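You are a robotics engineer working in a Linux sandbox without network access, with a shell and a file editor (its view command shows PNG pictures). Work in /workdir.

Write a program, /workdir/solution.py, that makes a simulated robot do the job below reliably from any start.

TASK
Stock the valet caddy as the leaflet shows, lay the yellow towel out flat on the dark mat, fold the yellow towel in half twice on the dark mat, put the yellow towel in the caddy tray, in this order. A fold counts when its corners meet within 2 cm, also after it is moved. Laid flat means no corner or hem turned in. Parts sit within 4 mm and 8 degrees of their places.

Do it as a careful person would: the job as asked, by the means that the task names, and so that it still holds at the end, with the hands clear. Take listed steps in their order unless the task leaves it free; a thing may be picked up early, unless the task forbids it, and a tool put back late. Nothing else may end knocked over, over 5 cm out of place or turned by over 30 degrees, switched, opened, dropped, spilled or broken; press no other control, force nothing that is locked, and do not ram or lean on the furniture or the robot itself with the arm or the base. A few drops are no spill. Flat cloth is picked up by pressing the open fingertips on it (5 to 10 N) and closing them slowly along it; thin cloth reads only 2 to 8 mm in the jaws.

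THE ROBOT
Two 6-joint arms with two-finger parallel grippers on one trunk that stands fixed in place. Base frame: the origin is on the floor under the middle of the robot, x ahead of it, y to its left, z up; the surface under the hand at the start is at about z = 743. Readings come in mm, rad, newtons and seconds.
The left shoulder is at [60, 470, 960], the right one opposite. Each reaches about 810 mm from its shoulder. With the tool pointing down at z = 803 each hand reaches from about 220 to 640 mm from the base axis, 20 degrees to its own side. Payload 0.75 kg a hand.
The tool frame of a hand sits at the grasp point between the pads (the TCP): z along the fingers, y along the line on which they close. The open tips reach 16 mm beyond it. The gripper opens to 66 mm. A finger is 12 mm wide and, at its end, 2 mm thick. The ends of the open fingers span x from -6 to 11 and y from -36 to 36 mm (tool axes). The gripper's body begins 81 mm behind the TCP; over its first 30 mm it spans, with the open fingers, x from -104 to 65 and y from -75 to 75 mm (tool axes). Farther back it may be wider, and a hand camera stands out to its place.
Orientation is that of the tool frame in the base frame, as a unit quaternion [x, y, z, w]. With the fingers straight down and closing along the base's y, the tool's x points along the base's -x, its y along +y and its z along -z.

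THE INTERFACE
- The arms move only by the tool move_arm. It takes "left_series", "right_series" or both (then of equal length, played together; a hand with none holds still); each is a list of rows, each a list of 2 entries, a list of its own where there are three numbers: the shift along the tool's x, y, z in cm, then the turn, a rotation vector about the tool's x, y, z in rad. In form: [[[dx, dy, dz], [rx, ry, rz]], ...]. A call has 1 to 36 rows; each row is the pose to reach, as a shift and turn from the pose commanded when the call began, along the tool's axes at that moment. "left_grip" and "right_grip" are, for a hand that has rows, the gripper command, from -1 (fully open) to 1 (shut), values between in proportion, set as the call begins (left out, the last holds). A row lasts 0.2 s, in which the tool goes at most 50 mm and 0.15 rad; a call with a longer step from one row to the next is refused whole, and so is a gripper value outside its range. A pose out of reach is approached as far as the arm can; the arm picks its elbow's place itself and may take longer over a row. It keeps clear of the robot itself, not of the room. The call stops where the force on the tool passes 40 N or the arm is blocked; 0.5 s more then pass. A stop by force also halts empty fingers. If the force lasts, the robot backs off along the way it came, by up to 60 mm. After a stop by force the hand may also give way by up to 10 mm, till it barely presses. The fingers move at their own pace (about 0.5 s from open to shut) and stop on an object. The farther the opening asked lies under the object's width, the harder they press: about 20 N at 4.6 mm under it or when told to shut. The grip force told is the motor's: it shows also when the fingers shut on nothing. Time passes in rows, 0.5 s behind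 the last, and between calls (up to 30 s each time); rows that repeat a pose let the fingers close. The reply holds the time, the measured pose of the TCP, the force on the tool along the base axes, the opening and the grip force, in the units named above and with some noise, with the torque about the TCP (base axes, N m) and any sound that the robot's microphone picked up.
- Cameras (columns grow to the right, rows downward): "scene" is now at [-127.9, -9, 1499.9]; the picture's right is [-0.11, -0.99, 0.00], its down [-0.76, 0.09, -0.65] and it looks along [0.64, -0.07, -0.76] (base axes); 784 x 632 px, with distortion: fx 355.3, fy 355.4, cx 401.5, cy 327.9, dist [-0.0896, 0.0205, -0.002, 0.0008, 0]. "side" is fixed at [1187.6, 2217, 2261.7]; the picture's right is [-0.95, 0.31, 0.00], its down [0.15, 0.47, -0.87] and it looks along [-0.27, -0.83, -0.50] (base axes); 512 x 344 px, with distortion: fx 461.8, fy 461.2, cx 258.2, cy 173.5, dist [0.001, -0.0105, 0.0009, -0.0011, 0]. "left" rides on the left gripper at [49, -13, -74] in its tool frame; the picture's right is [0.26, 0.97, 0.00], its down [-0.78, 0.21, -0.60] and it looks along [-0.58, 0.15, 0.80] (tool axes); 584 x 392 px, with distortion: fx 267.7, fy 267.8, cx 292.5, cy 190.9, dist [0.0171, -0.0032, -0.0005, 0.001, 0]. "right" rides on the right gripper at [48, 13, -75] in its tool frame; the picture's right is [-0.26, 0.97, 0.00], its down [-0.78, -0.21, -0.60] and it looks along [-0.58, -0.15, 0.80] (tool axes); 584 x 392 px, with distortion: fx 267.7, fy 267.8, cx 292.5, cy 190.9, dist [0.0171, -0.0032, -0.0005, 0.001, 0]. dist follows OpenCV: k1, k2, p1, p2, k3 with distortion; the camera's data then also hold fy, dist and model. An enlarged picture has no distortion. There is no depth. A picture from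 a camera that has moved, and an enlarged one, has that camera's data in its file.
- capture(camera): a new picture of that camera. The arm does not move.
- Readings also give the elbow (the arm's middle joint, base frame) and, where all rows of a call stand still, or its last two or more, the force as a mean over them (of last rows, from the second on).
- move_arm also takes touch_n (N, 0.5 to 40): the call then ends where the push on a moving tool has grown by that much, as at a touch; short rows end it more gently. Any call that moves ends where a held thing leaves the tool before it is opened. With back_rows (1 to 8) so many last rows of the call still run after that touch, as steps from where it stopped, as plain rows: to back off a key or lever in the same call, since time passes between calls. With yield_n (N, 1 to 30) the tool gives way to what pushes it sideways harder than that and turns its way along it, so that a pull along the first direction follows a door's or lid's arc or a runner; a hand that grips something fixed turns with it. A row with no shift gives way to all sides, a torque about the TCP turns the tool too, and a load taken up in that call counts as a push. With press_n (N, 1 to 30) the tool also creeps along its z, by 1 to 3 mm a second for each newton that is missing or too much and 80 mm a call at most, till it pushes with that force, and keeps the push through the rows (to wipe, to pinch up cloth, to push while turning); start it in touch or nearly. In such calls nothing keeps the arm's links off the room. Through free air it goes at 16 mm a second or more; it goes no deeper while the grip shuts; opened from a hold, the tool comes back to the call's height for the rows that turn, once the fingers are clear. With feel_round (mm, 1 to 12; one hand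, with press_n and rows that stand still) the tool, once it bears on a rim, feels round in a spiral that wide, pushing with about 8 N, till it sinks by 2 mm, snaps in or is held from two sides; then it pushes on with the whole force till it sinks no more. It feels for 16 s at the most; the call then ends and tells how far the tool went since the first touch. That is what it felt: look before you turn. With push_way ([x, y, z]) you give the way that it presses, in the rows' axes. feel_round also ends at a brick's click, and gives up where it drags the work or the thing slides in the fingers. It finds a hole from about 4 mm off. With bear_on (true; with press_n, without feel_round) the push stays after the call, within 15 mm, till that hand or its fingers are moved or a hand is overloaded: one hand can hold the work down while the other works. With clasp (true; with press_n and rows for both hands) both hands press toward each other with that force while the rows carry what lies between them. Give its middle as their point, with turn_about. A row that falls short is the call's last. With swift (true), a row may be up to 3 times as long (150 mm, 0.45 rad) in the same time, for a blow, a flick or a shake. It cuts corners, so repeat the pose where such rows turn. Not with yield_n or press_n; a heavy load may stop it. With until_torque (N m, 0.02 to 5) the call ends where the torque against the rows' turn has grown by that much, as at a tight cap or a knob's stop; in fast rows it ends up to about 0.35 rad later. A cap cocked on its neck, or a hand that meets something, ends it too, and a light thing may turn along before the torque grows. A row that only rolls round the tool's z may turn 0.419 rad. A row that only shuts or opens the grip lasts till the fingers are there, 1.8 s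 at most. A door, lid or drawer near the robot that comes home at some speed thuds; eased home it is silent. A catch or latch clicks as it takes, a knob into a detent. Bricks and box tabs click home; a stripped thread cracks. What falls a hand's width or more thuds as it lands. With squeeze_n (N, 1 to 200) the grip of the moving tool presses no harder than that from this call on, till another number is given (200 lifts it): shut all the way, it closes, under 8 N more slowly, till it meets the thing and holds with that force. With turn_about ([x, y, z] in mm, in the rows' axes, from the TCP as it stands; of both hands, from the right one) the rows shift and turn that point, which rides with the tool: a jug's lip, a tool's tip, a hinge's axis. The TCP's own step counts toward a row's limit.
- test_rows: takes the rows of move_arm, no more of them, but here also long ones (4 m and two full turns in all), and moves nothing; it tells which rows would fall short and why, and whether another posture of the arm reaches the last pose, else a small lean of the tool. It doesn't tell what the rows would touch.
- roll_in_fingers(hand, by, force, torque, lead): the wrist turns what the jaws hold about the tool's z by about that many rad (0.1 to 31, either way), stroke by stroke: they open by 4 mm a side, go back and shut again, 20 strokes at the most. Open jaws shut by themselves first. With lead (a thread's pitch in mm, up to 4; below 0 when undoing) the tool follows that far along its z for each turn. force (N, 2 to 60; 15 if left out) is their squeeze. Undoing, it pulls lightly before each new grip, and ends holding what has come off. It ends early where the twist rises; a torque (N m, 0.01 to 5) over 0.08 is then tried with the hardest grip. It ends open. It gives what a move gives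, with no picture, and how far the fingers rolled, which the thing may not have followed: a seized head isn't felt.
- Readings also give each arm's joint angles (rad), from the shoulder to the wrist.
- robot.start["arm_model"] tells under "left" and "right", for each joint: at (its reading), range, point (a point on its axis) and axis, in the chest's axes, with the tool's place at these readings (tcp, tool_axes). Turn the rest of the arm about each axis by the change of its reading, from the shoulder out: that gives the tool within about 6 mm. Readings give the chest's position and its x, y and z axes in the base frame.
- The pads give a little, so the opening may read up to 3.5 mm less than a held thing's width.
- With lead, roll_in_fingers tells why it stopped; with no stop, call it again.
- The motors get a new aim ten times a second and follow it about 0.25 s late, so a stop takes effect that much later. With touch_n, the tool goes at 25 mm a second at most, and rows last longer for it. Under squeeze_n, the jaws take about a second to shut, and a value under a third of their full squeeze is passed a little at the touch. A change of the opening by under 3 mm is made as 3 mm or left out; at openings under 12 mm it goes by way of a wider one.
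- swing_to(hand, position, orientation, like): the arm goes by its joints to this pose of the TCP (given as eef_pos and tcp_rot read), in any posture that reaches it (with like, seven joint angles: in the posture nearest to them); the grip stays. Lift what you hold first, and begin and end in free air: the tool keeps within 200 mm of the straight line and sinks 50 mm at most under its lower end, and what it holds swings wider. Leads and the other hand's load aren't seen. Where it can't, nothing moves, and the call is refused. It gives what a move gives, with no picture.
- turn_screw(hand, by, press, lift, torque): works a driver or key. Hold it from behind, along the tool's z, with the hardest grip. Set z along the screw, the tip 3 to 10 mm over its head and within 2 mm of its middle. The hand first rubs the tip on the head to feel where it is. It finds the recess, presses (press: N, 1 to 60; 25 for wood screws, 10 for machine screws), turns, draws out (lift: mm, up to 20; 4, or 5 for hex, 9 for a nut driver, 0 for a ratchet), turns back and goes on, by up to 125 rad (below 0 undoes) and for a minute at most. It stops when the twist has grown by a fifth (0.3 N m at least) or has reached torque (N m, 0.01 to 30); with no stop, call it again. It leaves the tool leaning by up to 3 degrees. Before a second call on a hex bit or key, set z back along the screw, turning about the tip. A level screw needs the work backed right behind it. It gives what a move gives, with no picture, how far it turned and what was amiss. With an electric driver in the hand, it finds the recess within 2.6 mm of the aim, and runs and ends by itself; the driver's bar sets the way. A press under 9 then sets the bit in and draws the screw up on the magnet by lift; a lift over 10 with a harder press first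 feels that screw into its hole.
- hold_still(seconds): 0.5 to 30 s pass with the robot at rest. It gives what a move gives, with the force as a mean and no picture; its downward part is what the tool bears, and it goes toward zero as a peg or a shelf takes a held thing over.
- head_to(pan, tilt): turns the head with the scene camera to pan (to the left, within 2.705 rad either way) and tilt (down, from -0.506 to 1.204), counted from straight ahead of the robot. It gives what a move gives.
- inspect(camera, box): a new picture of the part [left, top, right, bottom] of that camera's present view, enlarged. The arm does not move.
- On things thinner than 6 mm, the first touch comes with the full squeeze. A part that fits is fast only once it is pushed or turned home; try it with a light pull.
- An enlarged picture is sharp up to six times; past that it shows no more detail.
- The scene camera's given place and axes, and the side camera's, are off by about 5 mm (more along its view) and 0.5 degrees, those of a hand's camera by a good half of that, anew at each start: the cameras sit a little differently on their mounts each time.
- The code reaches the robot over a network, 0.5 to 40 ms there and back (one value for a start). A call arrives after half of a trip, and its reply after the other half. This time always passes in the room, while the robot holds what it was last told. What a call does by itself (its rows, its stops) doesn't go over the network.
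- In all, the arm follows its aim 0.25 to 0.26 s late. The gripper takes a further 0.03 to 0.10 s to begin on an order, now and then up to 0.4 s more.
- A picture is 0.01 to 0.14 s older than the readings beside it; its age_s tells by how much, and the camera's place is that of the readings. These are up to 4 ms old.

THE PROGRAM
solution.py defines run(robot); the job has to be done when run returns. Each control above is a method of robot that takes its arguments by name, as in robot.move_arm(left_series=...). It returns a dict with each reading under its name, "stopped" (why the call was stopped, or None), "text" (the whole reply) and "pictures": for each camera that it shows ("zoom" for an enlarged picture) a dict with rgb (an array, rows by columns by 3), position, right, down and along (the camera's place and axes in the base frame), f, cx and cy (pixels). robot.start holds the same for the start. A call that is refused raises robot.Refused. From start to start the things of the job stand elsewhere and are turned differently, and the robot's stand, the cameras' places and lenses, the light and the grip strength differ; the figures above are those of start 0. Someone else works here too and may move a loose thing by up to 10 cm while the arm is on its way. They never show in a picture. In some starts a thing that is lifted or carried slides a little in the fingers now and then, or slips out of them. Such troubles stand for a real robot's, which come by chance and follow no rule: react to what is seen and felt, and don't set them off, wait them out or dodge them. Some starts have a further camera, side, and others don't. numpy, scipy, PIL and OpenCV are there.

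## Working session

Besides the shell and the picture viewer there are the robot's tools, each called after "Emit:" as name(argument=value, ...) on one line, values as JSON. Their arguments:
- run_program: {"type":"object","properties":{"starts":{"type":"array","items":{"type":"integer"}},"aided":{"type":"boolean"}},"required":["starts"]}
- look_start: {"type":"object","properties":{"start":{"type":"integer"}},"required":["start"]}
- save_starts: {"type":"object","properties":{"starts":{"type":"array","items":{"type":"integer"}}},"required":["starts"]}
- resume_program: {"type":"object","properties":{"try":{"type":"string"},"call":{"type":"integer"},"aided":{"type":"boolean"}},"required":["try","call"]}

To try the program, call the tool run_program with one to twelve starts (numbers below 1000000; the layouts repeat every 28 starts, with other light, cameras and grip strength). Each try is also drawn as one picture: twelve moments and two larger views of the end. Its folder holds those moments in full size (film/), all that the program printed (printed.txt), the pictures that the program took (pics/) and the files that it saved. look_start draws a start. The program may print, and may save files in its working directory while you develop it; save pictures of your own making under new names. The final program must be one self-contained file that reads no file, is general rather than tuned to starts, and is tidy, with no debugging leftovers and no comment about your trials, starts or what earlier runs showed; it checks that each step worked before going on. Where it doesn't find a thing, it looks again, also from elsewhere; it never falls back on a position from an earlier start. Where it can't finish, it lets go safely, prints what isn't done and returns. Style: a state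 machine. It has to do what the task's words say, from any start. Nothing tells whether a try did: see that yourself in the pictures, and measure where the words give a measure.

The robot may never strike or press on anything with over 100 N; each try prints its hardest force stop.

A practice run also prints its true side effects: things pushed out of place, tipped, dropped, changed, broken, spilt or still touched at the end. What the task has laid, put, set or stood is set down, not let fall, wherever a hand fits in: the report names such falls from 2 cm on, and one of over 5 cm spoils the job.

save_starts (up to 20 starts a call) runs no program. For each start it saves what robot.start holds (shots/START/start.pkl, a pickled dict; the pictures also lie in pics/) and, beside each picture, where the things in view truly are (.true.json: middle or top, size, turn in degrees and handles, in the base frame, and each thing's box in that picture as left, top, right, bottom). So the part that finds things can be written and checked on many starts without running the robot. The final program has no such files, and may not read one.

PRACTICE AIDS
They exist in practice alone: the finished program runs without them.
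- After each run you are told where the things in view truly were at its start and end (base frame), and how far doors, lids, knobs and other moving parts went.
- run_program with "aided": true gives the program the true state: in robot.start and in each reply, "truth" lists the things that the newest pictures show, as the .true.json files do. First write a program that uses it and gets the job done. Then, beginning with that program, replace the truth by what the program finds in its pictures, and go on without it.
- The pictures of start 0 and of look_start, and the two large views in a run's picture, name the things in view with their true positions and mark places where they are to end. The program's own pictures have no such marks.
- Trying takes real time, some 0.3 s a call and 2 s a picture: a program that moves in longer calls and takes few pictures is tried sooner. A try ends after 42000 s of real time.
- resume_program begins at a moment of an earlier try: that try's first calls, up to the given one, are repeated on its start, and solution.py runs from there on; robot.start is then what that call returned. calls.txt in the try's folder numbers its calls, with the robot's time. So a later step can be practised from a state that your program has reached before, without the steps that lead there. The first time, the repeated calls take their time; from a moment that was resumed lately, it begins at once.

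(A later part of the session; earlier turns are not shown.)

View /workdir/view/a.png

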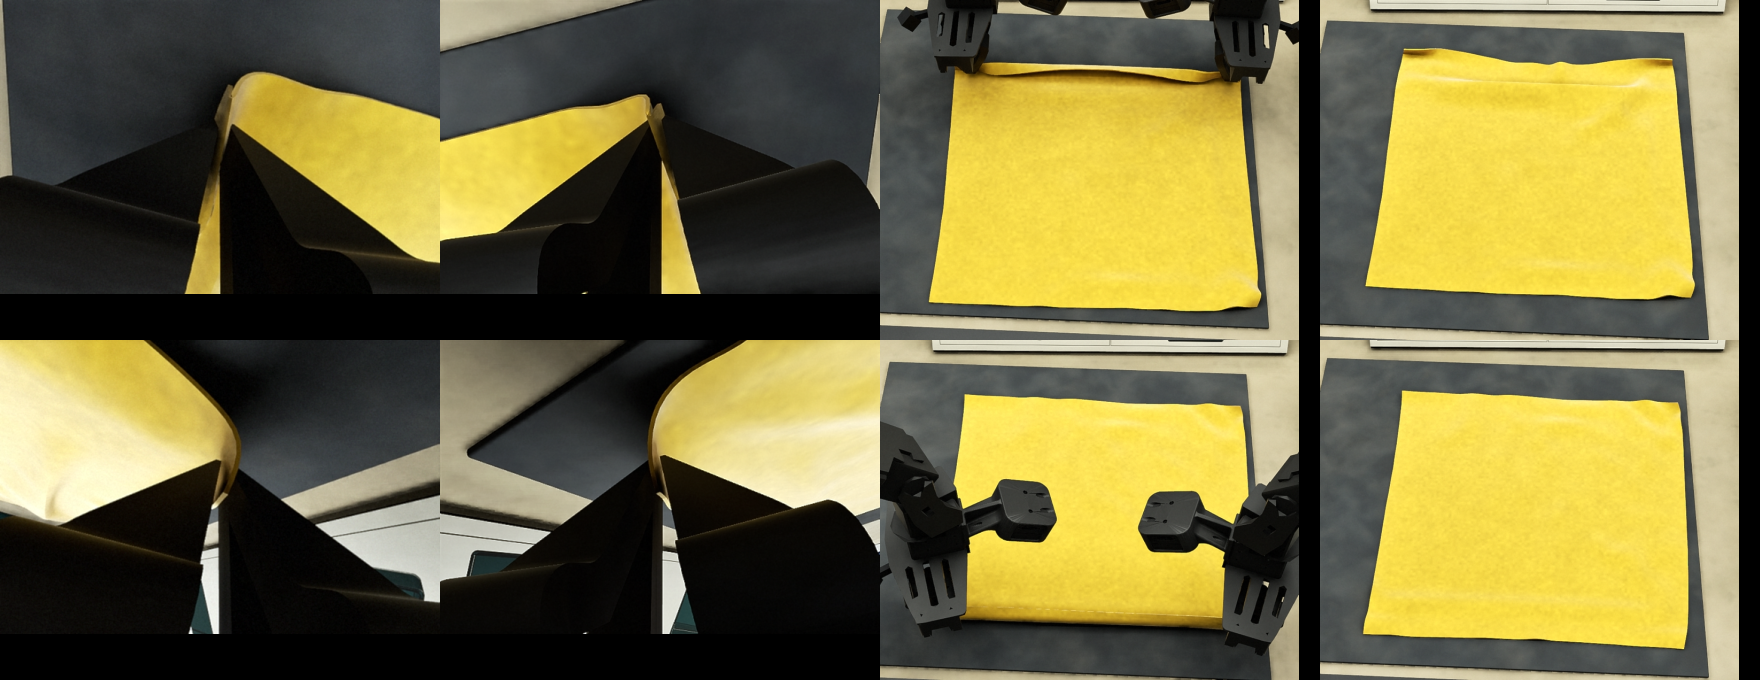

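```bash
cd /workdir; ls; wc -l src/*.py; cat src/90_towel_job.py
```

```text
dev
exp
pics
runs
shots
solution.py
src
src_044
src_046
src_047
src_048
src_081
src_089
src_094
src_110
start0
view
    32 src/00_head.py
   179 src/10_geometry.py
   336 src/20_arm.py
   140 src/30_calibration.py
   293 src/40_kit.py
   238 src/50_handling.py
   253 src/60_towel.py
   280 src/70_cloth.py
   227 src/80_stock.py
   384 src/90_towel_job.py
  2362 total
EASY_REACH = np.array([428.0, 0.0])         # both hands reach the near and far hem of a towel that lies here
FOLDING = [(190, 170), (146, 110), (118, 92)]    # the fingertips' way: short of the other end, and height
OVERLAP = np.array([0.0, 0.0])              # a corner is laid so far beyond the one under it, as the layers creep
RIDGE_OPENING = 50.0
ASIDE = 0.52                                # the right hand's tilt that makes room for the left


class Job(Stocking):
    """The further states, which spread, fold and stow the towel."""

    def __init__(self, robot):
        super().__init__(robot)
        self.towel = None       # its outline as last seen
        self.left_at = None     # where it was last put down
        self.shunned = None     # a point at which it has no corner to be taken
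        self.layered = False    # whether its corners may lie on one another
        self.turns = {}         # for each hand that holds a corner, the yaw at which to lay it
        self.lip = False        # whether its far hem was left standing up
        self.inset = HEM_INSET  # how far from its corners that hem was held
        self.spreads = 0        # how often it has been spread since it was opened out

    def free_near(self, spot, size=SIDE):
        """The point nearest to a spot at which a hand fits between a square of cloth and the stocked caddy."""
        return np.array([spot[0], max([spot[1]] + [foot[1] + size / 2 + 126 for _, foot in self.standing()])])

    def on_mat_near(self, spot, size=SIDE):
        """The like, for a square that is to lie wholly on the mat."""
        play = MAT_HALF - size / 2 - [9, 14]
        return np.clip(self.free_near(spot, size), self.mat.origin - play, self.mat.origin + play)

    def mat_is_far(self):
        return length(self.on_mat_near(EASY_REACH) - EASY_REACH) > 45

    def on_mat(self, outline):
        return bool(np.all(np.abs(self.mat.local(outline.border)) < MAT_HALF + 2 * FRINGE))

    def seek_towel(self):
        spots = [self.left_at] * (self.left_at is not None) + list(self.mat.world([[100, 370], [0, 0], [0, -400]]))
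        for spot in spots:
            self.towel = scan(self.rig, self.rig.arms, spot, 430 if self.towel else 330)
            if len(self.towel.border):
                self.left_at = self.towel.middle
                return self.towel
        raise Trouble("the towel is not to be seen")

    def find_towel(self):
        """Looks at the towel and decides what it needs next."""
        for arm in self.rig.arms:
            arm.obstacles = self.standing()
        outline, lipped, self.lip = self.seek_towel(), self.lip, False
        towel('scan')  # dev
        if abs(outline.box()[0].yaw) > 0.5 or not outline.measures(WHOLE, 90, 25, 90):
            return State.DRAW_OUT
        if (outline.is_flat() and self.on_mat(outline) and abs(outline.box()[0].yaw) < 0.3
                and outline.quad()[:, 0].min() > DECK_X + 76):
            return State.FOLD_ONCE
        if lipped and outline.measures(WHOLE, 32, 12, 24):
            return State.TURN_BACK
        return State.SPREAD if outline.flaw(*NEAR_HEM) < 40 and self.spreads < 4 else State.DRAW_OUT

    def corner_pinch(self, arm, corner, inward, along, turn, laid_yaw, slide=STILL):
        """The place at which to pinch near a corner, so that the hand has about the laid yaw
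        once it has made a turn."""
        middle = beside_corner(corner, inward, along)
        return pinch_place(arm, middle, inward, self.level_at(middle) + 1.5, laid_yaw - turn, stroke=slide)

    def draw_out(self):
        """Hangs the towel from its best corner and draws it out along the bench."""
        rig, (left, right) = self.rig, self.rig.arms
        inner, scale = (self.towel.middle, 40) if self.shunned is None else (self.shunned, 8)
        for corner in sorted(self.towel.corners(), key=lambda corner: corner.flaw - length(corner.point - inner) / scale):
            along, inward = sorted(corner.ways, key=lambda way: way @ across(corner.inward))
            turn = wrap(-math.pi / 4 - bearing(inward))
            slides = [-45 * along - 25 * inward, -45 * along, -70 * inward] * self.layered + [STILL]
            pinches = ((self.corner_pinch(left, corner.point, inward, along, turn, -0.7 * math.pi, slide), slide) for slide in slides)
            place, slide = next(((place, slide) for place, slide in pinches if place), (None, None))
            if place:
                break
        else:
            return self.fetch()
        trace('corner', corner.point, corner.flaw, corner.parts, corner.runs, place.yaw, turn, 'slide', slide)  # dev
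        rig.rest(right)
        self.shunned = place.tip[:2]
        if not pinch(rig, left, place, slide):
            raise Trouble("the fingers did not catch the towel")
        drop = math.sqrt(2) * SIDE - 40
        start = np.array([max(self.mat.origin[0] - 120, 325), max(self.mat.origin[1] - 170, -160)])
        yaw = min(place.yaw + turn + 2 * math.pi * np.arange(-1, 2), key=lambda yaw: abs(yaw + 0.7))
        self.left_at, self.shunned, self.spreads = np.array([start[0], 180.0]), None, 0
        lead(rig, {left: [at(place.tip[:2] + 50 * corner.inward, MAT_Z + drop + 25)]}, speed=160)
        lead(rig, {left: [at(start, MAT_Z + drop + 25)]}, {left: yaw}, pause=4)
        lead(rig, {left: [[start[0], y, MAT_Z + z] for y, z in ((start[1] + 100, drop - 40), (290, 50), (350, 25))]})
        towel('kite')  # dev
        return State.DOUBLE

    def fetch(self):
        """Brings a towel that the left hand does not reach to the middle."""
        arm, middle = self.rig.right, self.towel.middle
        self.rig.rest(self.rig.left)
        places = [pinch_place(arm, middle, across(heading(yaw)), CLOTH_Z + 8, yaw)
                  for yaw in arm.azimuth(middle) + np.arange(-2.4, 2.5, 0.4)]
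        if not pinch(self.rig, arm, max(filter(None, places), default=None,
                                        key=lambda place: clearance(place, PINCH_OPENING, self.standing()))):
            raise Trouble("the fingers did not catch the towel")
        self.lay_down([arm])
        return State.FIND_TOWEL

    def double(self):
        """Takes the towel's trailing corner with the other hand and lays the towel down
        doubled, so that a corner next to the first one stands out on top."""
        rig, (left, right) = self.rig, self.rig.arms
        held = left.place.tip[:2]
        outline = glance(rig, right, held - 1.15 * SIDE * LEFTWARD)
        tip = outline.border[length(outline.border - held).argmax()]
        near = outline.border[length(outline.border - tip) < 80]
        inward = unit(unit(near - tip).sum(0))
        trace('tip', tip, length(tip - held), inward, [(c.point, c.flaw, c.runs) for c in outline.corners()[:1]])  # dev
        self.layered = bool(length(tip - held) < 1.05 * SIDE)
        if self.layered:
            raise Trouble("the towel is not held by a corner")
        for middle, way in ((tip + 56 * inward - 13 * across(inward), inward), (tip + 35 * inward, across(inward))):
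            if pinch(rig, right, pinch_place(right, middle, way, self.level_at(middle) + 1.5, 0.3)):
                break
        else:
            raise Trouble("the fingers did not catch the towel")
        drop, width = 0.72 * SIDE, span(rig) - 2
        end = np.array([DECK_X + drop + 125, max(self.mat.origin[1] + 55, -90)])
        track = laying(end, AHEAD, drop, 70.0, 24.0)
        lifted = at(between_hands(rig) - 50 * LEFTWARD, track[0, 2])
        self.left_at = end - 80 * AHEAD
        lead(rig, abreast(rig, [lifted, track[0] + [45, 10, 0]], width),
             {right: right.place.yaw + wrap(math.pi / 2 - bearing(inward))})
        width = stretch(rig, 365.0)
        lead(rig, abreast(rig, track[:1], width), pause=3)
        towel('hang1')  # dev
        lead(rig, abreast(rig, track[1:], width), speed=110)
        unpinch(rig, {right: -LEFTWARD})
        towel('triangle')  # dev
        return State.TAKE_SECOND

    def take_second(self):
        """Takes the corner next to the one that the left hand holds."""
        rig, (left, right) = self.rig, self.rig.arms
        held = left.place.tip[:2]
        outline = glance(rig, right, held - [0.65 * SIDE, 0.65 * SIDE])
        corners = [corner for corner in outline.corners() if 0.72 < length(corner.point - held) / SIDE < 1.06]
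        trace('second', [(c.point, c.flaw, c.runs, length(c.point - held)) for c in corners[:2]])  # dev
        if not corners or corners[0].flaw > 8:
            raise Trouble("no second corner of the towel stands out")
        corner = corners[0]
        along, inward = sorted(corner.ways, key=lambda way: -way @ (held - corner.point))
        turn = -bearing(inward)
        place, laid_yaw = self.corner_pinch(right, corner.point, inward, along, turn, math.pi / 2), left.place.yaw + math.pi / 4
        if length(corner.point - held) < 270:
            lead(rig, {left: [left.place.tip + 10 * UP]}, tilts={left: 0.5}, speed=10)
        if not pinch(rig, right, place):
            raise Trouble("the fingers did not catch the towel")
        self.turns = {left: laid_yaw, right: place.yaw + turn}
        return State.OPEN_OUT

    def open_out(self):
        """Lifts the towel by the two corners and lays it out toward the robot."""
        rig, middle = self.rig, self.on_mat_near(EASY_REACH)
        track = laying(middle - (SIDE / 2 - 54) * AHEAD, -AHEAD, SIDE - 60, 60.0, 22.0)
        top, width = track[0, 2], min(span(rig), SIDE - 2 * HEM_INSET - 20)
        way = unit((rig.left.place.tip - rig.right.place.tip)[:2])
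        self.left_at = middle
        lead(rig, abreast(rig, [at(between_hands(rig) + 60 * AHEAD, top)], width, way))
        lead(rig, abreast(rig, [at(middle, top)], width), self.turns)
        width = stretch(rig, SIDE - HEM_INSET)
        lead(rig, abreast(rig, track[:1], width), pause=4)
        lead(rig, abreast(rig, track[1:], width), speed=110)
        towel('laid2'); trace('span', span(rig), width)  # dev
        unpinch(rig, {arm: -AHEAD + 0.2 * arm.side * LEFTWARD for arm in rig.arms})
        return State.FIND_TOWEL

    def turn_over(self, hem, depth, layers, middle):
        """Takes a hem with one fingertip of each hand standing so deep within it, on so many
        layers, and lays the towel out around a middle with that hem on the other side. Returns
        where the fingertips are to let go."""
        rig, way, places = self.rig, AHEAD if hem == NEAR_HEM else -AHEAD, {}
        corners, inward = self.towel.hem(*hem)
        sweep, grasp = np.sign(depth) * inward, abs(depth)
        for arm, corner, other in zip(rig.arms, corners, corners[::-1]):
            held = corner + (FRINGE + depth) * inward + self.inset * unit(other - corner)
            places[arm] = scoop_place(arm, held, sweep, self.level_at(held), layers, -arm.side * math.pi / 2)
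        hover(rig, places, SCOOP_OPENING)
        for arm, place in places.items():
            scoop(rig, arm, place, sweep, layers)
        self.left_at = middle
        track = laying(middle + (SIDE / 2 - grasp) * way, way, SIDE - grasp, 50.0, 10.0)
        width = hoist(rig, inward, at([EASY_REACH[0], middle[1]], track[0, 2]), wrap(bearing(way) - bearing(inward)))
        if self.knob('stretch', layers): width = stretch(rig, SIDE - self.inset)  # dev
        lead(rig, abreast(rig, track[:1], width), pause=4)
        lead(rig, abreast(rig, track[1:], width), speed=110)
        towel('placed'); self.shot()  # dev
        return abreast(rig, at(track[-1], CLOTH_Z + 5), width)

    def spread(self):
        """Turns the towel over by its near hem, so that what was tucked under comes to lie on top.
        The scooped hem keeps a crease and is left standing up as a lip."""
        self.spreads += 1
        self.inset = 22.0 + min(self.towel.raggedness(NEAR_HEM, 60) / 2, 18)
        unroll(self.rig, self.turn_over(NEAR_HEM, HEM_GRASP, 1, self.free_near(EASY_REACH - 15 * AHEAD)), AHEAD)
        self.lip = True
        return State.FIND_TOWEL

    def turn_back(self):
        """Turns the towel over onto the mat by the lip, which bends the crease out of it."""
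        self.turn_over(FAR_HEM, -8.0, 0, self.on_mat_near(EASY_REACH))
        let_lie(self.rig, dict.fromkeys(self.rig.arms, -AHEAD), 20.0)
        return State.FIND_TOWEL

    def ridge_places(self, middles, way):
        """For each hand, the place at which its fingertips close along a way on a point."""
        return {arm: pinch_place(arm, middle, way, self.level_at(middle) + 1.5, -math.pi / 2)
                for arm, middle in zip(self.rig.arms, middles)}

    def midway(self, arm, guess, way):
        """The point near a guess that a hovering hand sees halfway between two hems."""
        edges = Frame(guess, bearing(way)).local(Outline([self.rig.look(arm)], guess, 250).edge_points())
        hems = [edges[(side * edges[:, 0] > 120) & (np.abs(edges[:, 1]) < 40), 0] for side in (1, -1)]
        trace('ERR midway', guess, [len(h) for h in hems], [np.median(h) for h in hems if len(h)])  # dev
        return guess + sum(map(np.median, hems)) / 2 * way if min(map(len, hems)) > 10 else guess

    def fold_once(self):
        """Pinches the towel up along its middle, so that its halves fall together, and lays it
        down with its ends near and far."""
        rig, corners = self.rig, self.towel.quad()
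        sides = corners[:2].mean(0), corners[2:].mean(0)
        line = unit(sides[0] - sides[1])
        middles = [side - arm.side * 55 * line for arm, side in zip(rig.arms, sides)]
        hover(rig, self.ridge_places(middles, across(line)), 0.0, 125.0)
        middles = [self.midway(arm, middle, across(line)) for arm, middle in zip(rig.arms, middles)]
        c = towel('before'); trace('ERR true', np.mean(middles, 0) - c[:, :2].mean(0), corners.mean(0) - c[:, :2].mean(0))  # dev
        pinch_together(rig, self.ridge_places(middles, across(line)), RIDGE_OPENING)
        end = self.free_near([max(DECK_X + 100, self.mat.origin[0] - MAT_HALF[0]) + SIDE / 2, -105], 2 * HEM_GRASP)
        track = skimming(end, -LEFTWARD, SIDE / 2 - 14)
        self.left_at, self.shunned, self.layered = end + SIDE / 6 * LEFTWARD, end, True
        width = hoist(rig, STILL, track[0] - [0, 60, 0], wrap(math.pi - bearing(line)), {rig.left: 0.25})
        towel('hung'); trace('ERR end', end)  # dev
        lead(rig, abreast(rig, track, width, -AHEAD), speed=80)
        let_lie(rig, dict.fromkeys(rig.arms, -LEFTWARD))
        self.withdraw()
        even = self.seek_towel().measures(np.tile([WHOLE, HALF], 2), 25, 25, 25)
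        trace('FOLD turned', fold_dist(towel('turned')))  # dev
        if not even:
            raise Trouble("the first fold is not even")
        return State.FOLD_AGAIN

    def take_end(self):
        """Scoops up both layers of the folded towel's near end; returns how far each hand holds it
        from its corner, inward and to the left."""
        rig, places, offsets = self.rig, {}, {}
        corners, inward = self.towel.hem(*NEAR_HEM)
        END_GRASP, INSET = ((28., -22), (33., -36), (28., -36))[VARIANT(self) % 3]; trace('VARIANT grasp', END_GRASP, INSET)  # dev
        for arm, corner, inset, tilt in zip(rig.arms, corners, (INSET, 18), (0.0, ASIDE)):
            held = corner + (FRINGE + END_GRASP) * inward + inset * across(inward)
            places[arm] = scoop_place(arm, held, inward, self.level_at(held), 2, math.pi / 2, tilt, END_GRASP)
        hover(rig, places, SCOOP_OPENING)
        for (arm, place), corner in zip(places.items(), corners):
            for deeper in (0, 5, 10):
                held = scoop(rig, arm, place.shifted(at(deeper / 2 * inward, 0.0)), inward, 2, END_GRASP + deeper)
                trace('ERR scooped', arm.name, arm.width)  # dev
                if arm is rig.right or arm.width > 2.45:
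                    break
            offsets[arm] = Frame(corner, bearing(inward)).local(held)
        return offsets

    def fold_again(self):
        """Lifts the near end and draws it back till the far one is in easy reach; then lays it on that one."""
        rig, (left, right), slide = self.rig, self.rig.arms, 95.0
        way = unit(np.array([1, -1, -1, 1]) @ self.towel.quad())
        offsets = self.take_end()
        width, line = 0.99 * span(rig), unit((left.place.tip - right.place.tip)[:2])
        far_end = Frame(between_hands(rig) + (SIDE - END_GRASP - slide) * way, bearing(way))
        track = [at(far_end.world([-back, 0]), MAT_Z + height) for back, height in [(SIDE - END_GRASP - slide - 10, 70)] + FOLDING]
        self.left_at, self.shunned = far_end.world([-SIDE / 4, 0]), far_end.world([-SIDE / 2, -SIDE / 4])
        towel('held'); trace('ERR held', *offsets.values(), [arm.width for arm in rig.arms])  # dev
        lead(rig, abreast(rig, track[:2], width, line), tilts={right: ASIDE}, speed=90, pause=2)
        towel('pulled')  # dev
        lead(rig, abreast(rig, track[2:], width, line), tilts={left: -0.22, right: ASIDE}, speed=90, pause=3)
        guess = far_end.world([0, width / 2 - offsets[left][1]])
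        view = rig.look(left)
        under = Outline([view], guess, 200).corner_near(guess, [-way, -across(way)])
        keep('lower', view, guess=guess, side=1); trace('ERR lower', guess, under)  # dev
        if under is None:
            raise Trouble("the towel's far end is not to be seen")
        spot = Frame(under, far_end.yaw).world(offsets[left] * [-1, 1] + OVERLAP)
        ends = {arm: at(spot + shift, MAT_Z + 4 * LAYER + 7)
                for arm, shift in ((left, 0), (right, (offsets[left] - offsets[right])[0] * way - width * across(way)))}
        lead(rig, {arm: [end + at(-75 * way, 58.0), end + at(-45 * way, 30.0), end + 6 * UP] for arm, end in ends.items()},
             dict.fromkeys(ends, math.pi / 2 + far_end.yaw), {right: ASIDE}, speed=70, pause=2)
        for _ in range(2):
            rig.go({arm: arm.place.with_tip(end) for arm, end in ends.items()}, speed=30, pause=2)
        towel('placed'); trace('ERR tips', *[arm.place.tip - end for arm, end in ends.items()])  # dev
        let_lie(rig, dict.fromkeys(ends, way))
        self.withdraw()
        if not self.seek_towel().measures(HALF, 35, 35, 40):
            raise Trouble("the second fold is not even")
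        trace('FRAME', self.towel.box()[0].yaw); trace('FOLD rough', fold_dist(towel('rough'))); examine(self, self.rig.left, 'rough', False)  # dev
        rig.rest(right)
        draw = 10.0 * (VARIANT(self) // 2 % 2); trace('VARIANT draw', draw)  # dev
        smooth(rig, left, self.towel.quad()[FAR_LEFT], unit(2 * way + across(way)), MAT_Z + 4 * LAYER, draw * way)
        even = self.seek_towel().measures(HALF, 30, 25, 30)
        trace('FRAME', self.towel.box()[0].yaw); trace('FOLD2', fold_dist(towel('fold2'))); examine(self, self.rig.left, 'mat')  # dev
        if not even:
            raise Trouble("the second fold is not even")
        return State.STOW

    def withdraw(self):
        """Raises both hands and parts them."""
        self.rig.go({arm: arm.within_reach(arm.place.at_height(HOVER_Z).shifted([-20, 90 * arm.side, 0]))
                     for arm in self.rig.arms})

    def stowings(self, packet, held, yaw):
        """The ways to draw the folded towel over a rim squarely into the tray, the best first: the
        hand's last place and the way in which it goes there."""
        arm = self.rig.right
        for quarters in (3, 2, 1):
            laid = Frame(self.caddy.world(TRAY_MIDDLE), self.caddy.yaw + quarters * math.pi / 2)
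            end, way = laid.world(packet.local(held) - [0, 4]), -across(heading(laid.yaw))
            last = Place(at(end, TRAY_Z + TIP + 14), arm.azimuth(end) + wrap(yaw + laid.yaw - packet.yaw - arm.azimuth(end)))
            if (arm.reaches(last, last.shifted(at(25 * way, 30.0))) and abs(last.yaw - arm.azimuth(end)) < 2.4
                    and min(clearance(place, SCOOP_OPENING, arm.obstacles) for place in (last, last.shifted(at(10 * way, 20.0)))) > 5):
                trace('LAID', laid.yaw, quarters)  # dev
                yield last, way

    def stow(self):
        """Takes the folded towel by its closed edge and draws it over the rim into the tray."""
        rig, arm = self.rig, self.rig.right
        rig.rest(rig.left)
        self.locate_caddy()
        corners, inward = self.towel.hem(FAR_RIGHT, NEAR_RIGHT)
        packet = Frame(self.towel.quad().mean(0), bearing(inward) - math.pi / 2)
        held = np.mean(corners, 0) + (FRINGE + STACK_GRASP) * inward
        place = scoop_place(arm, held, inward, MAT_Z, 4, packet.yaw, grasp=STACK_GRASP)
        last, way = next(self.stowings(packet, held, place.yaw) if place else iter(()), (None, None))
        if last is None:
            raise Trouble("the folded towel or the tray is out of reach")
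        held = scoop(rig, arm, place, inward, 4, STACK_GRASP)
        trace('FOLD held', fold_dist(towel('held3')), arm.width)  # dev
        drop = SIDE / 2 - STACK_GRASP
        track = over_rim(last.point[:2], way, drop)
        high = HOLE_Z + BOTTLE.height + drop + 45
        self.left_at, self.shunned = self.caddy.world(TRAY_MIDDLE), track[-1, :2]
        lead(rig, {arm: [at(held + 20 * inward, MAT_Z + 0.5 * drop), at(held + 0.6 * drop * inward, MAT_Z + drop),
                         at(held + 0.6 * drop * inward, high)]}, speed=90)
        lead(rig, {arm: [at(track[0], high)]}, {arm: last.yaw}, speed=100)
        lead(rig, {arm: track[:1]}, pause=3)
        lead(rig, {arm: track[1:]}, speed=70)
        trace('FOLD in', fold_dist(towel('in'))); jaws(rig, arm)  # dev
        let_lie(rig, {arm: way})
        return State.CHECK_TRAY

    def check_tray(self):
        rig = self.rig
        self.towel = scan(rig, [rig.right], self.left_at, 330)
        c = towel('tray'); trace('TRAY', self.caddy.local(self.towel.middle) - TRAY_MIDDLE, fold_dist(c)); examine(self, rig.right, 'tray')  # dev
        if not self.towel.measures(HALF, 45, 35, 50):
            raise Trouble("the towel does not lie folded in the tray")
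        rig.rest(rig.right)
        return State.DONE

    def lay_down(self, holders):
        """Puts down the towel, however it hangs from the hands, where both reach it."""
        rig, drop = self.rig, SIDE if len(holders) == 2 else 1.3 * SIDE
        for arm in set(rig.arms) - set(holders):
            rig.rest(arm)
        width = min(span(rig), SIDE - 2 * HEM_INSET) * (len(holders) - 1)
        track = np.array([at(EASY_REACH + [x, 0], MAT_Z + z) for x, z in ((170, drop + 30), (150, 0.8 * drop), (-110, 15))])
        self.left_at, self.shunned = EASY_REACH, track[-1, :2]
        lead(rig, {arm: [at(arm.place.tip, track[0, 2]), *abreast(rig, track, width)[arm]] for arm in holders})
        let_lie(rig, {arm: -AHEAD for arm in holders})

    def let_go(self):
        """Puts down whatever the hands hold."""
        super().let_go()
        holders = [arm for arm in self.rig.arms if has_cloth(arm)]
        if any(arm.place.tip[2] > MAT_Z + 45 for arm in holders):
            self.lay_down(holders)
        elif holders:
            self.shunned = holders[0].place.tip[:2]
            let_lie(self.rig, {arm: STILL for arm in holders})
```

```bash
cd /workdir; cat src/70_cloth.py
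```

```text
# ---------------------------------------------------------------- handling the towel

PINCH_OPENING = 44.0
SCOOP_OPENING = 38.0
FLAP = 16.0             # the cloth that a pinch leaves beyond its outer fingertip
HEM_GRASP = 26.0        # so much of a hem is between the fingers that have scooped it up
HEM_INSET = 26.0        # and so far from its corner
END_GRASP = 34.0        # so much of the folded towel
STACK_GRASP = 48.0      # and of the twice folded one
LAYER = 1.9             # the cloth's thickness
DIPS = {0: -0.12, 1: 0.033, 2: 0.135, 4: 0.2}       # a hand's lean with one fingertip on so many layers
PRESS = 6.0             # newtons
CREEP = 2.0             # a hand lands this much farther from its shoulder than it came down
TRAIL = 9.0             # a pressing hand ends a slide this far short
STILL = np.zeros(2)
AHEAD, LEFTWARD = np.eye(2)


def pinch_place(arm, middle, way, level, yaw, tilt=0.0, stroke=STILL, dip=0.0):
    """The place, with a yaw near the one given, at which the fingertips close along about a way
    on a point, and from which they can make a stroke. The hand leans along its heading by the
    tilt, or more, and along the way by the dip. None if out of reach."""
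    azimuth = arm.azimuth(middle)
    yaws = azimuth + wrap(bearing(way) + np.array([0.5, -0.5]) * math.pi - azimuth)
    leans = sorted(np.arange(tilt or -0.35, 0.76, 0.05), key=abs)
    for square in sorted(yaws, key=lambda other: abs(other - yaw)):
        outward = np.sign(math.cos(square - azimuth))
        for askew, lean in itertools.product((0.0, 0.15, -0.15, 0.3, -0.3, 0.45, -0.45, 0.6, -0.6), leans):
            ahead = heading(square + askew)
            place = Place(np.zeros(3), square + askew, outward * lean * ahead + dip * (way @ across(ahead)) * across(ahead))
            place = standing_on(place, at(middle, level))
            ends = [place, place.shifted(at(stroke, 0.0))]
            if (all(clearance(end, PINCH_OPENING, arm.obstacles) > 7 for end in ends)
                    and arm.reaches(*ends, place.shifted(at(6 * heading(azimuth), 25.0)))):
                return place
    return None


def standing_on(place, point):
    """A place shifted so that the fingertips stand on a point with their lower corners."""
    return place.with_tip(point + 8 * abs(place.axes[2, 0]) * UP)


def beside_corner(point, inward, along_hem):
    """The middle of a pinch near a corner, which has both fingertips on the cloth."""
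    return point + (FLAP + PINCH_OPENING / 2) * inward + HEM_INSET * along_hem


def land(rig, arm):
    """Presses the fingertips down until they sink no more."""
    for _ in range(4):
        before = arm.place.tip[2]
        rig.press({arm: STILL}, PRESS, rows=6)
        trace('  pressed', arm.place.tip, arm.force)  # dev
        if arm.force[2] > 5 and (arm.place.tip[2] > before - 0.7 or arm.place.tip[2] < CLOTH_Z + 1):
            return


def hover(rig, places, opening, height=55.0):
    """Brings the hands over their places, unless they are there."""
    if not all(places.values()):
        raise Trouble("the towel is out of reach")
    if all(length(arm.place.tip[:2] - place.tip[:2]) < 25 and abs(arm.place.yaw - place.yaw) < 0.3 for arm, place in places.items()):
        return
    for arm in list(places) * (len(places) - 1):
        rig.rest(arm)
    rig.go({arm: [arm.within_reach(stop) for stop in (arm.place.at_height(max(arm.place.point[2], HOVER_Z)),
                                                      place.at_height(HOVER_Z), place.shifted(height * UP))]
            for arm, place in places.items()}, opening=opening, pause=1)


def press_down(rig, arm, place, opening):
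    """Brings the fingertips down on a place until they press there."""
    hover(rig, {arm: place}, opening)
    place = place.shifted(at(-CREEP * heading(arm.azimuth(place.tip)), 0.0))
    rig.go({arm: place.shifted(32 * UP)}, speed=60, opening=opening, pause=2)
    for height in (20, 10, 3):
        if arm.place.tip[2] > place.tip[2] + height + 3:
            rig.move({arm: arm.place.with_tip(place.tip + height * UP)}, speed=40, pause=2)
        trace('  down', arm.place.tip - place.tip, (arm.place.lean - place.lean) * 1000)  # dev
    land(rig, arm)


def close_on(rig, arm, sweep=STILL):
    """Closes the pressing fingertips along the cloth and eases off."""
    rig.press({arm: sweep}, PRESS, rows=7, opening=0.0, squeeze_n=16)
    trace('  pinched', arm.place.tip, arm.width)  # dev
    rig.go({arm: arm.place.shifted(10 * UP)}, speed=50)
    jaws(rig, arm)  # dev


def has_cloth(arm):
    return 0.9 < arm.width < 24


def pinch(rig, arm, place, slide=STILL):
    """Pinches up the top layer of cloth, which it may first slide off those under it; tells
    whether it was caught."""
    press_down(rig, arm, place, PINCH_OPENING)
    if slide.any():
        rig.press({arm: slide + TRAIL * unit(slide)}, PRESS, rows=10)
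    close_on(rig, arm)
    return has_cloth(arm)


def pinch_together(rig, places, opening):
    """Pinches the cloth up with both hands at once."""
    hover(rig, places, opening)
    for arm, place in places.items():
        press_down(rig, arm, place, opening)
    rig.press(dict.fromkeys(places, STILL), PRESS + 2, rows=4)
    trace('ERR landed', *[a.place.tip - p.tip for a, p in places.items()])  # dev
    rig.press(dict.fromkeys(places, STILL), PRESS + 2, rows=9, opening=0.0, squeeze_n=20)
    trace('ERR shut', *[a.place.tip - p.tip for a, p in places.items()], [a.width for a in places])  # dev
    if not all(map(has_cloth, places)):
        rig.press(dict.fromkeys(places, STILL), PRESS, rows=5, opening=opening)
        lift_off(rig, places)
        raise Trouble("the fingers did not catch the towel")


def scoop_place(arm, held, inward, level, layers, yaw, tilt=0.0, grasp=HEM_GRASP):
    """The place at which one fingertip stands on some layers of cloth and the other beside them."""
    middle = held - (grasp + SCOOP_OPENING - HEM_GRASP) / 2 * inward
    return pinch_place(arm, middle, inward, level + layers * LAYER / 2, yaw, tilt, held - middle,
                       dip=DIPS[layers])


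def scoop(rig, arm, place, inward, layers, grasp=HEM_GRASP):
    """Holds the cloth down with one fingertip while the other sweeps its edge up against it;
    returns the point that was held down."""
    press_down(rig, arm, place, grasp + SCOOP_OPENING - HEM_GRASP)
    way = unit(arm.place.axes[:2, 1] * (arm.place.axes[:2, 1] @ inward))
    held = arm.place.tip[:2] + arm.width / 2 * way
    close_on(rig, arm, (arm.width / 2 + 4) * way)
    trace('  scooped', held, arm.place.tip[:2] - held, arm.width)  # dev
    if not has_cloth(arm):
        raise Trouble("the fingers did not catch the towel's edge")
    return held


def lift_off(rig, arms):
    rig.move({arm: arm.within_reach(arm.place.shifted(60 * UP)) for arm in arms}, speed=70)


def smooth(rig, arm, corner, outward, level, draw):
    """Strokes a corner flat: one fingertip holds the cloth down while the other slides out over it."""
    stroke = (FULL_OPENING / 2 + TRAIL) * outward
    place = pinch_place(arm, corner - FULL_OPENING * outward - draw, outward, level, arm.azimuth(corner), stroke=stroke, dip=0.04)
    press_down(rig, arm, place, 0.0)
    if draw.any():
        rig.press({arm: draw + TRAIL * unit(draw)}, PRESS, rows=6)
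        towel('drawn')  # dev
    for opening in np.linspace(0, FULL_OPENING, 6)[1:]:
        rig.press({arm: stroke / 5}, PRESS, rows=3, opening=opening)
        trace('  smooth', arm.place.tip - at(corner, 0.0), arm.width, arm.force)  # dev
    lift_off(rig, [arm])


def lead(rig, tracks, yaws=None, tilts=None, speed=130.0, pause=1):
    """Takes the fingertips that hold the towel through points, turning the hands evenly to
    their last yaws and tilts, and leaning them further only where their reach asks it."""
    tracks = {arm: np.vstack([arm.place.tip, points]) for arm, points in tracks.items()}
    legs = np.max([length(np.diff(points, axis=0)) for points in tracks.values()], 0) + 1e-3
    marks = np.r_[0, np.cumsum(legs)]
    stops = np.concatenate([np.linspace(a, b, math.ceil((b - a) / (0.2 * speed)) + 1)[1:]
                            for a, b in zip(marks, marks[1:])])
    paths = {arm: [] for arm in tracks}
    for arm, points in tracks.items():
        start, tilt = arm.place, (tilts or {}).get(arm, 0.0)
        turn, extra = (yaws or {}).get(arm, start.yaw) - start.yaw, start.lean - tilt * heading(start.yaw)
        for share in stops / marks[-1]:
            tip = np.array([np.interp(share * marks[-1], marks, column) for column in points.T])
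            yaw = start.yaw + share * turn
            place = Place(tip, yaw, tilt * heading(yaw) + (1 - share) * extra).with_tip(tip)
            paths[arm].append(arm.within_reach(place).with_tip(tip))
        if min(clearance(place, arm.width, arm.obstacles) for place in paths[arm]) < -3:
            raise Trouble(f"the {arm.name} hand has no room")
    rig.go(paths, speed=1.5 * speed, pause=pause)
    if any(arm.width < 0.5 for arm in tracks):
        raise Trouble("the towel slipped out of the fingers")


def unpinch(rig, outwards):
    """Lands the pinches, which hang low over the bench, backward so that their flaps trail
    outward; then opens the pressing fingers, which draws the pinched loops flat again."""
    paths = {}
    for arm, way in outwards.items():
        here = arm.place
        spot = here.tip[:2] - 12 * way
        place = pinch_place(arm, spot, across(heading(here.yaw)), CLOTH_Z + 6, here.yaw, stroke=40 * way)
        paths[arm] = place if place and abs(place.yaw - here.yaw) < 1 else here.with_tip(at(spot, CLOTH_Z + 6))
    rig.go(paths, speed=50, pause=1)
    for arm in outwards:
        land(rig, arm)
    for opening, slide in ((0.0, 18), (16.0, 9), (32.0, 9), (PINCH_OPENING + 6, 9)):
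        rig.press({arm: slide * way for arm, way in outwards.items()}, PRESS, rows=4, opening=opening)
        trace('  unpinch', *[arm.place.tip for arm in outwards])  # dev
    lift_off(rig, outwards)


def let_lie(rig, outwards, opening=SCOOP_OPENING):
    """Opens the hands and draws each up and outward off the towel."""
    rig.stay(list(outwards), 3, opening=opening)
    rig.go({arm: arm.within_reach(arm.place.shifted(at(20 * way, 45.0))) for arm, way in outwards.items()}, speed=60)


def unroll(rig, ends, way):
    """Lets go of a hem that is laid last, and brushes its curl out along the way."""
    stroke = at((HEM_GRASP + 9) * way, 0.0)
    places = {arm: arm.within_reach(arm.place.with_tip(end + stroke)) for arm, end in ends.items()}
    for share in (0.0, 0.0, 0.3, 0.65, 1.0):
        if share == 0.3:
            rig.stay(list(ends), 3, opening=18.0)
        rig.go({arm: places[arm].with_tip(end + share * stroke) for arm, end in ends.items()}, speed=35, pause=1)
    lift_off(rig, ends)


def span(rig):
    return float(length(rig.left.place.tip - rig.right.place.tip))


def between_hands(rig):
    return (rig.left.place.tip[:2] + rig.right.place.tip[:2]) / 2


def abreast(rig, middles, width, way=LEFTWARD):
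    """Tracks for both hands, a width apart about the middles, the left one along the way."""
    return {arm: np.asarray(middles) + arm.side * width / 2 * at(way, 0.0) for arm in rig.arms}


def hoist(rig, inward, goal, turn, tilts=None):
    """Lifts a hem that both hands hold till the towel hangs free, and turns it on the way to
    a point; returns how far apart the hands are."""
    width, way = span(rig) - 1, bearing(rig.left.place.tip - rig.right.place.tip)
    lifted = at(between_hands(rig) + 50 * inward, goal[2])
    lead(rig, abreast(rig, [lifted], width, heading(way)), speed=110)
    shares = np.linspace(0, 1, 7)[1:]
    lead(rig, abreast(rig, lifted + shares[:, None] * (goal - lifted), width, heading(way + shares * turn)),
         {arm: arm.place.yaw + turn for arm in rig.arms}, tilts, speed=100, pause=3)
    return width


def stretch(rig, most):
    """Draws the right hand away from the left till the towel between them is just taut."""
    left, right = rig.arms
    way, pulls = unit(right.place.tip - left.place.tip), []
    while span(rig) < most:
        rig.go({right: right.within_reach(right.place.shifted(8 * way))}, speed=40, pause=1)
        pulls.append((left.force - right.force) @ way / 2)
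        trace('  stretch', span(rig), pulls[-1])  # dev
        if pulls[-1] > min(pulls) + 3.0:
            break
    return span(rig) - 6


def laying(end, way, drop, slide, last_height):
    """The track along a way on which cloth that hangs by the drop below the fingertips is drawn
    out flat, while its low edge trails by the slide."""
    curve = [(0.0, 0.0, 1.0), (0.0, 0.35, 1.0), (0.2, 0.7, 0.85), (0.5, 0.85, 0.68), (0.8, 0.9, 0.41),
             (0.94, 0.95, 0.21), (1.0, 1.0, 0.0)]
    track = np.array([at(end - ((1 - a) * drop + (1 - b) * slide) * way, MAT_Z + max(c * drop, last_height))
                      for a, b, c in curve])
    track[0, 2] += 35
    track[:, 0] = track[:, 0].clip(DECK_X + 62, min(640, 745 + end[1]))
    return track


def skimming(end, way, drop):
    """The like for cloth that hangs double: it lands at a shallow slope, so that both hems trail."""
    curve = [(-45, drop + 35), (-45, drop + 12), (65, drop - 28), (0.8 * drop, 0.45 * drop), (drop, 12.0)]
    return np.array([at(end + (run - drop) * way, MAT_Z + height) for run, height in curve])


def over_rim(end, way, drop):
    """The track along a way on which cloth that hangs by the drop is drawn over the tray's rim."""
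    arc = (drop - 25) * heading(np.radians([65, 40, 15]))
    return np.array([at(end + (run - drop - 18) * way, RIM_Z + height)
                     for run, height in [(-50, drop - 3), (-5, drop - 12), *arc, (drop - 5, 5), (drop + 18, -7)]])
```

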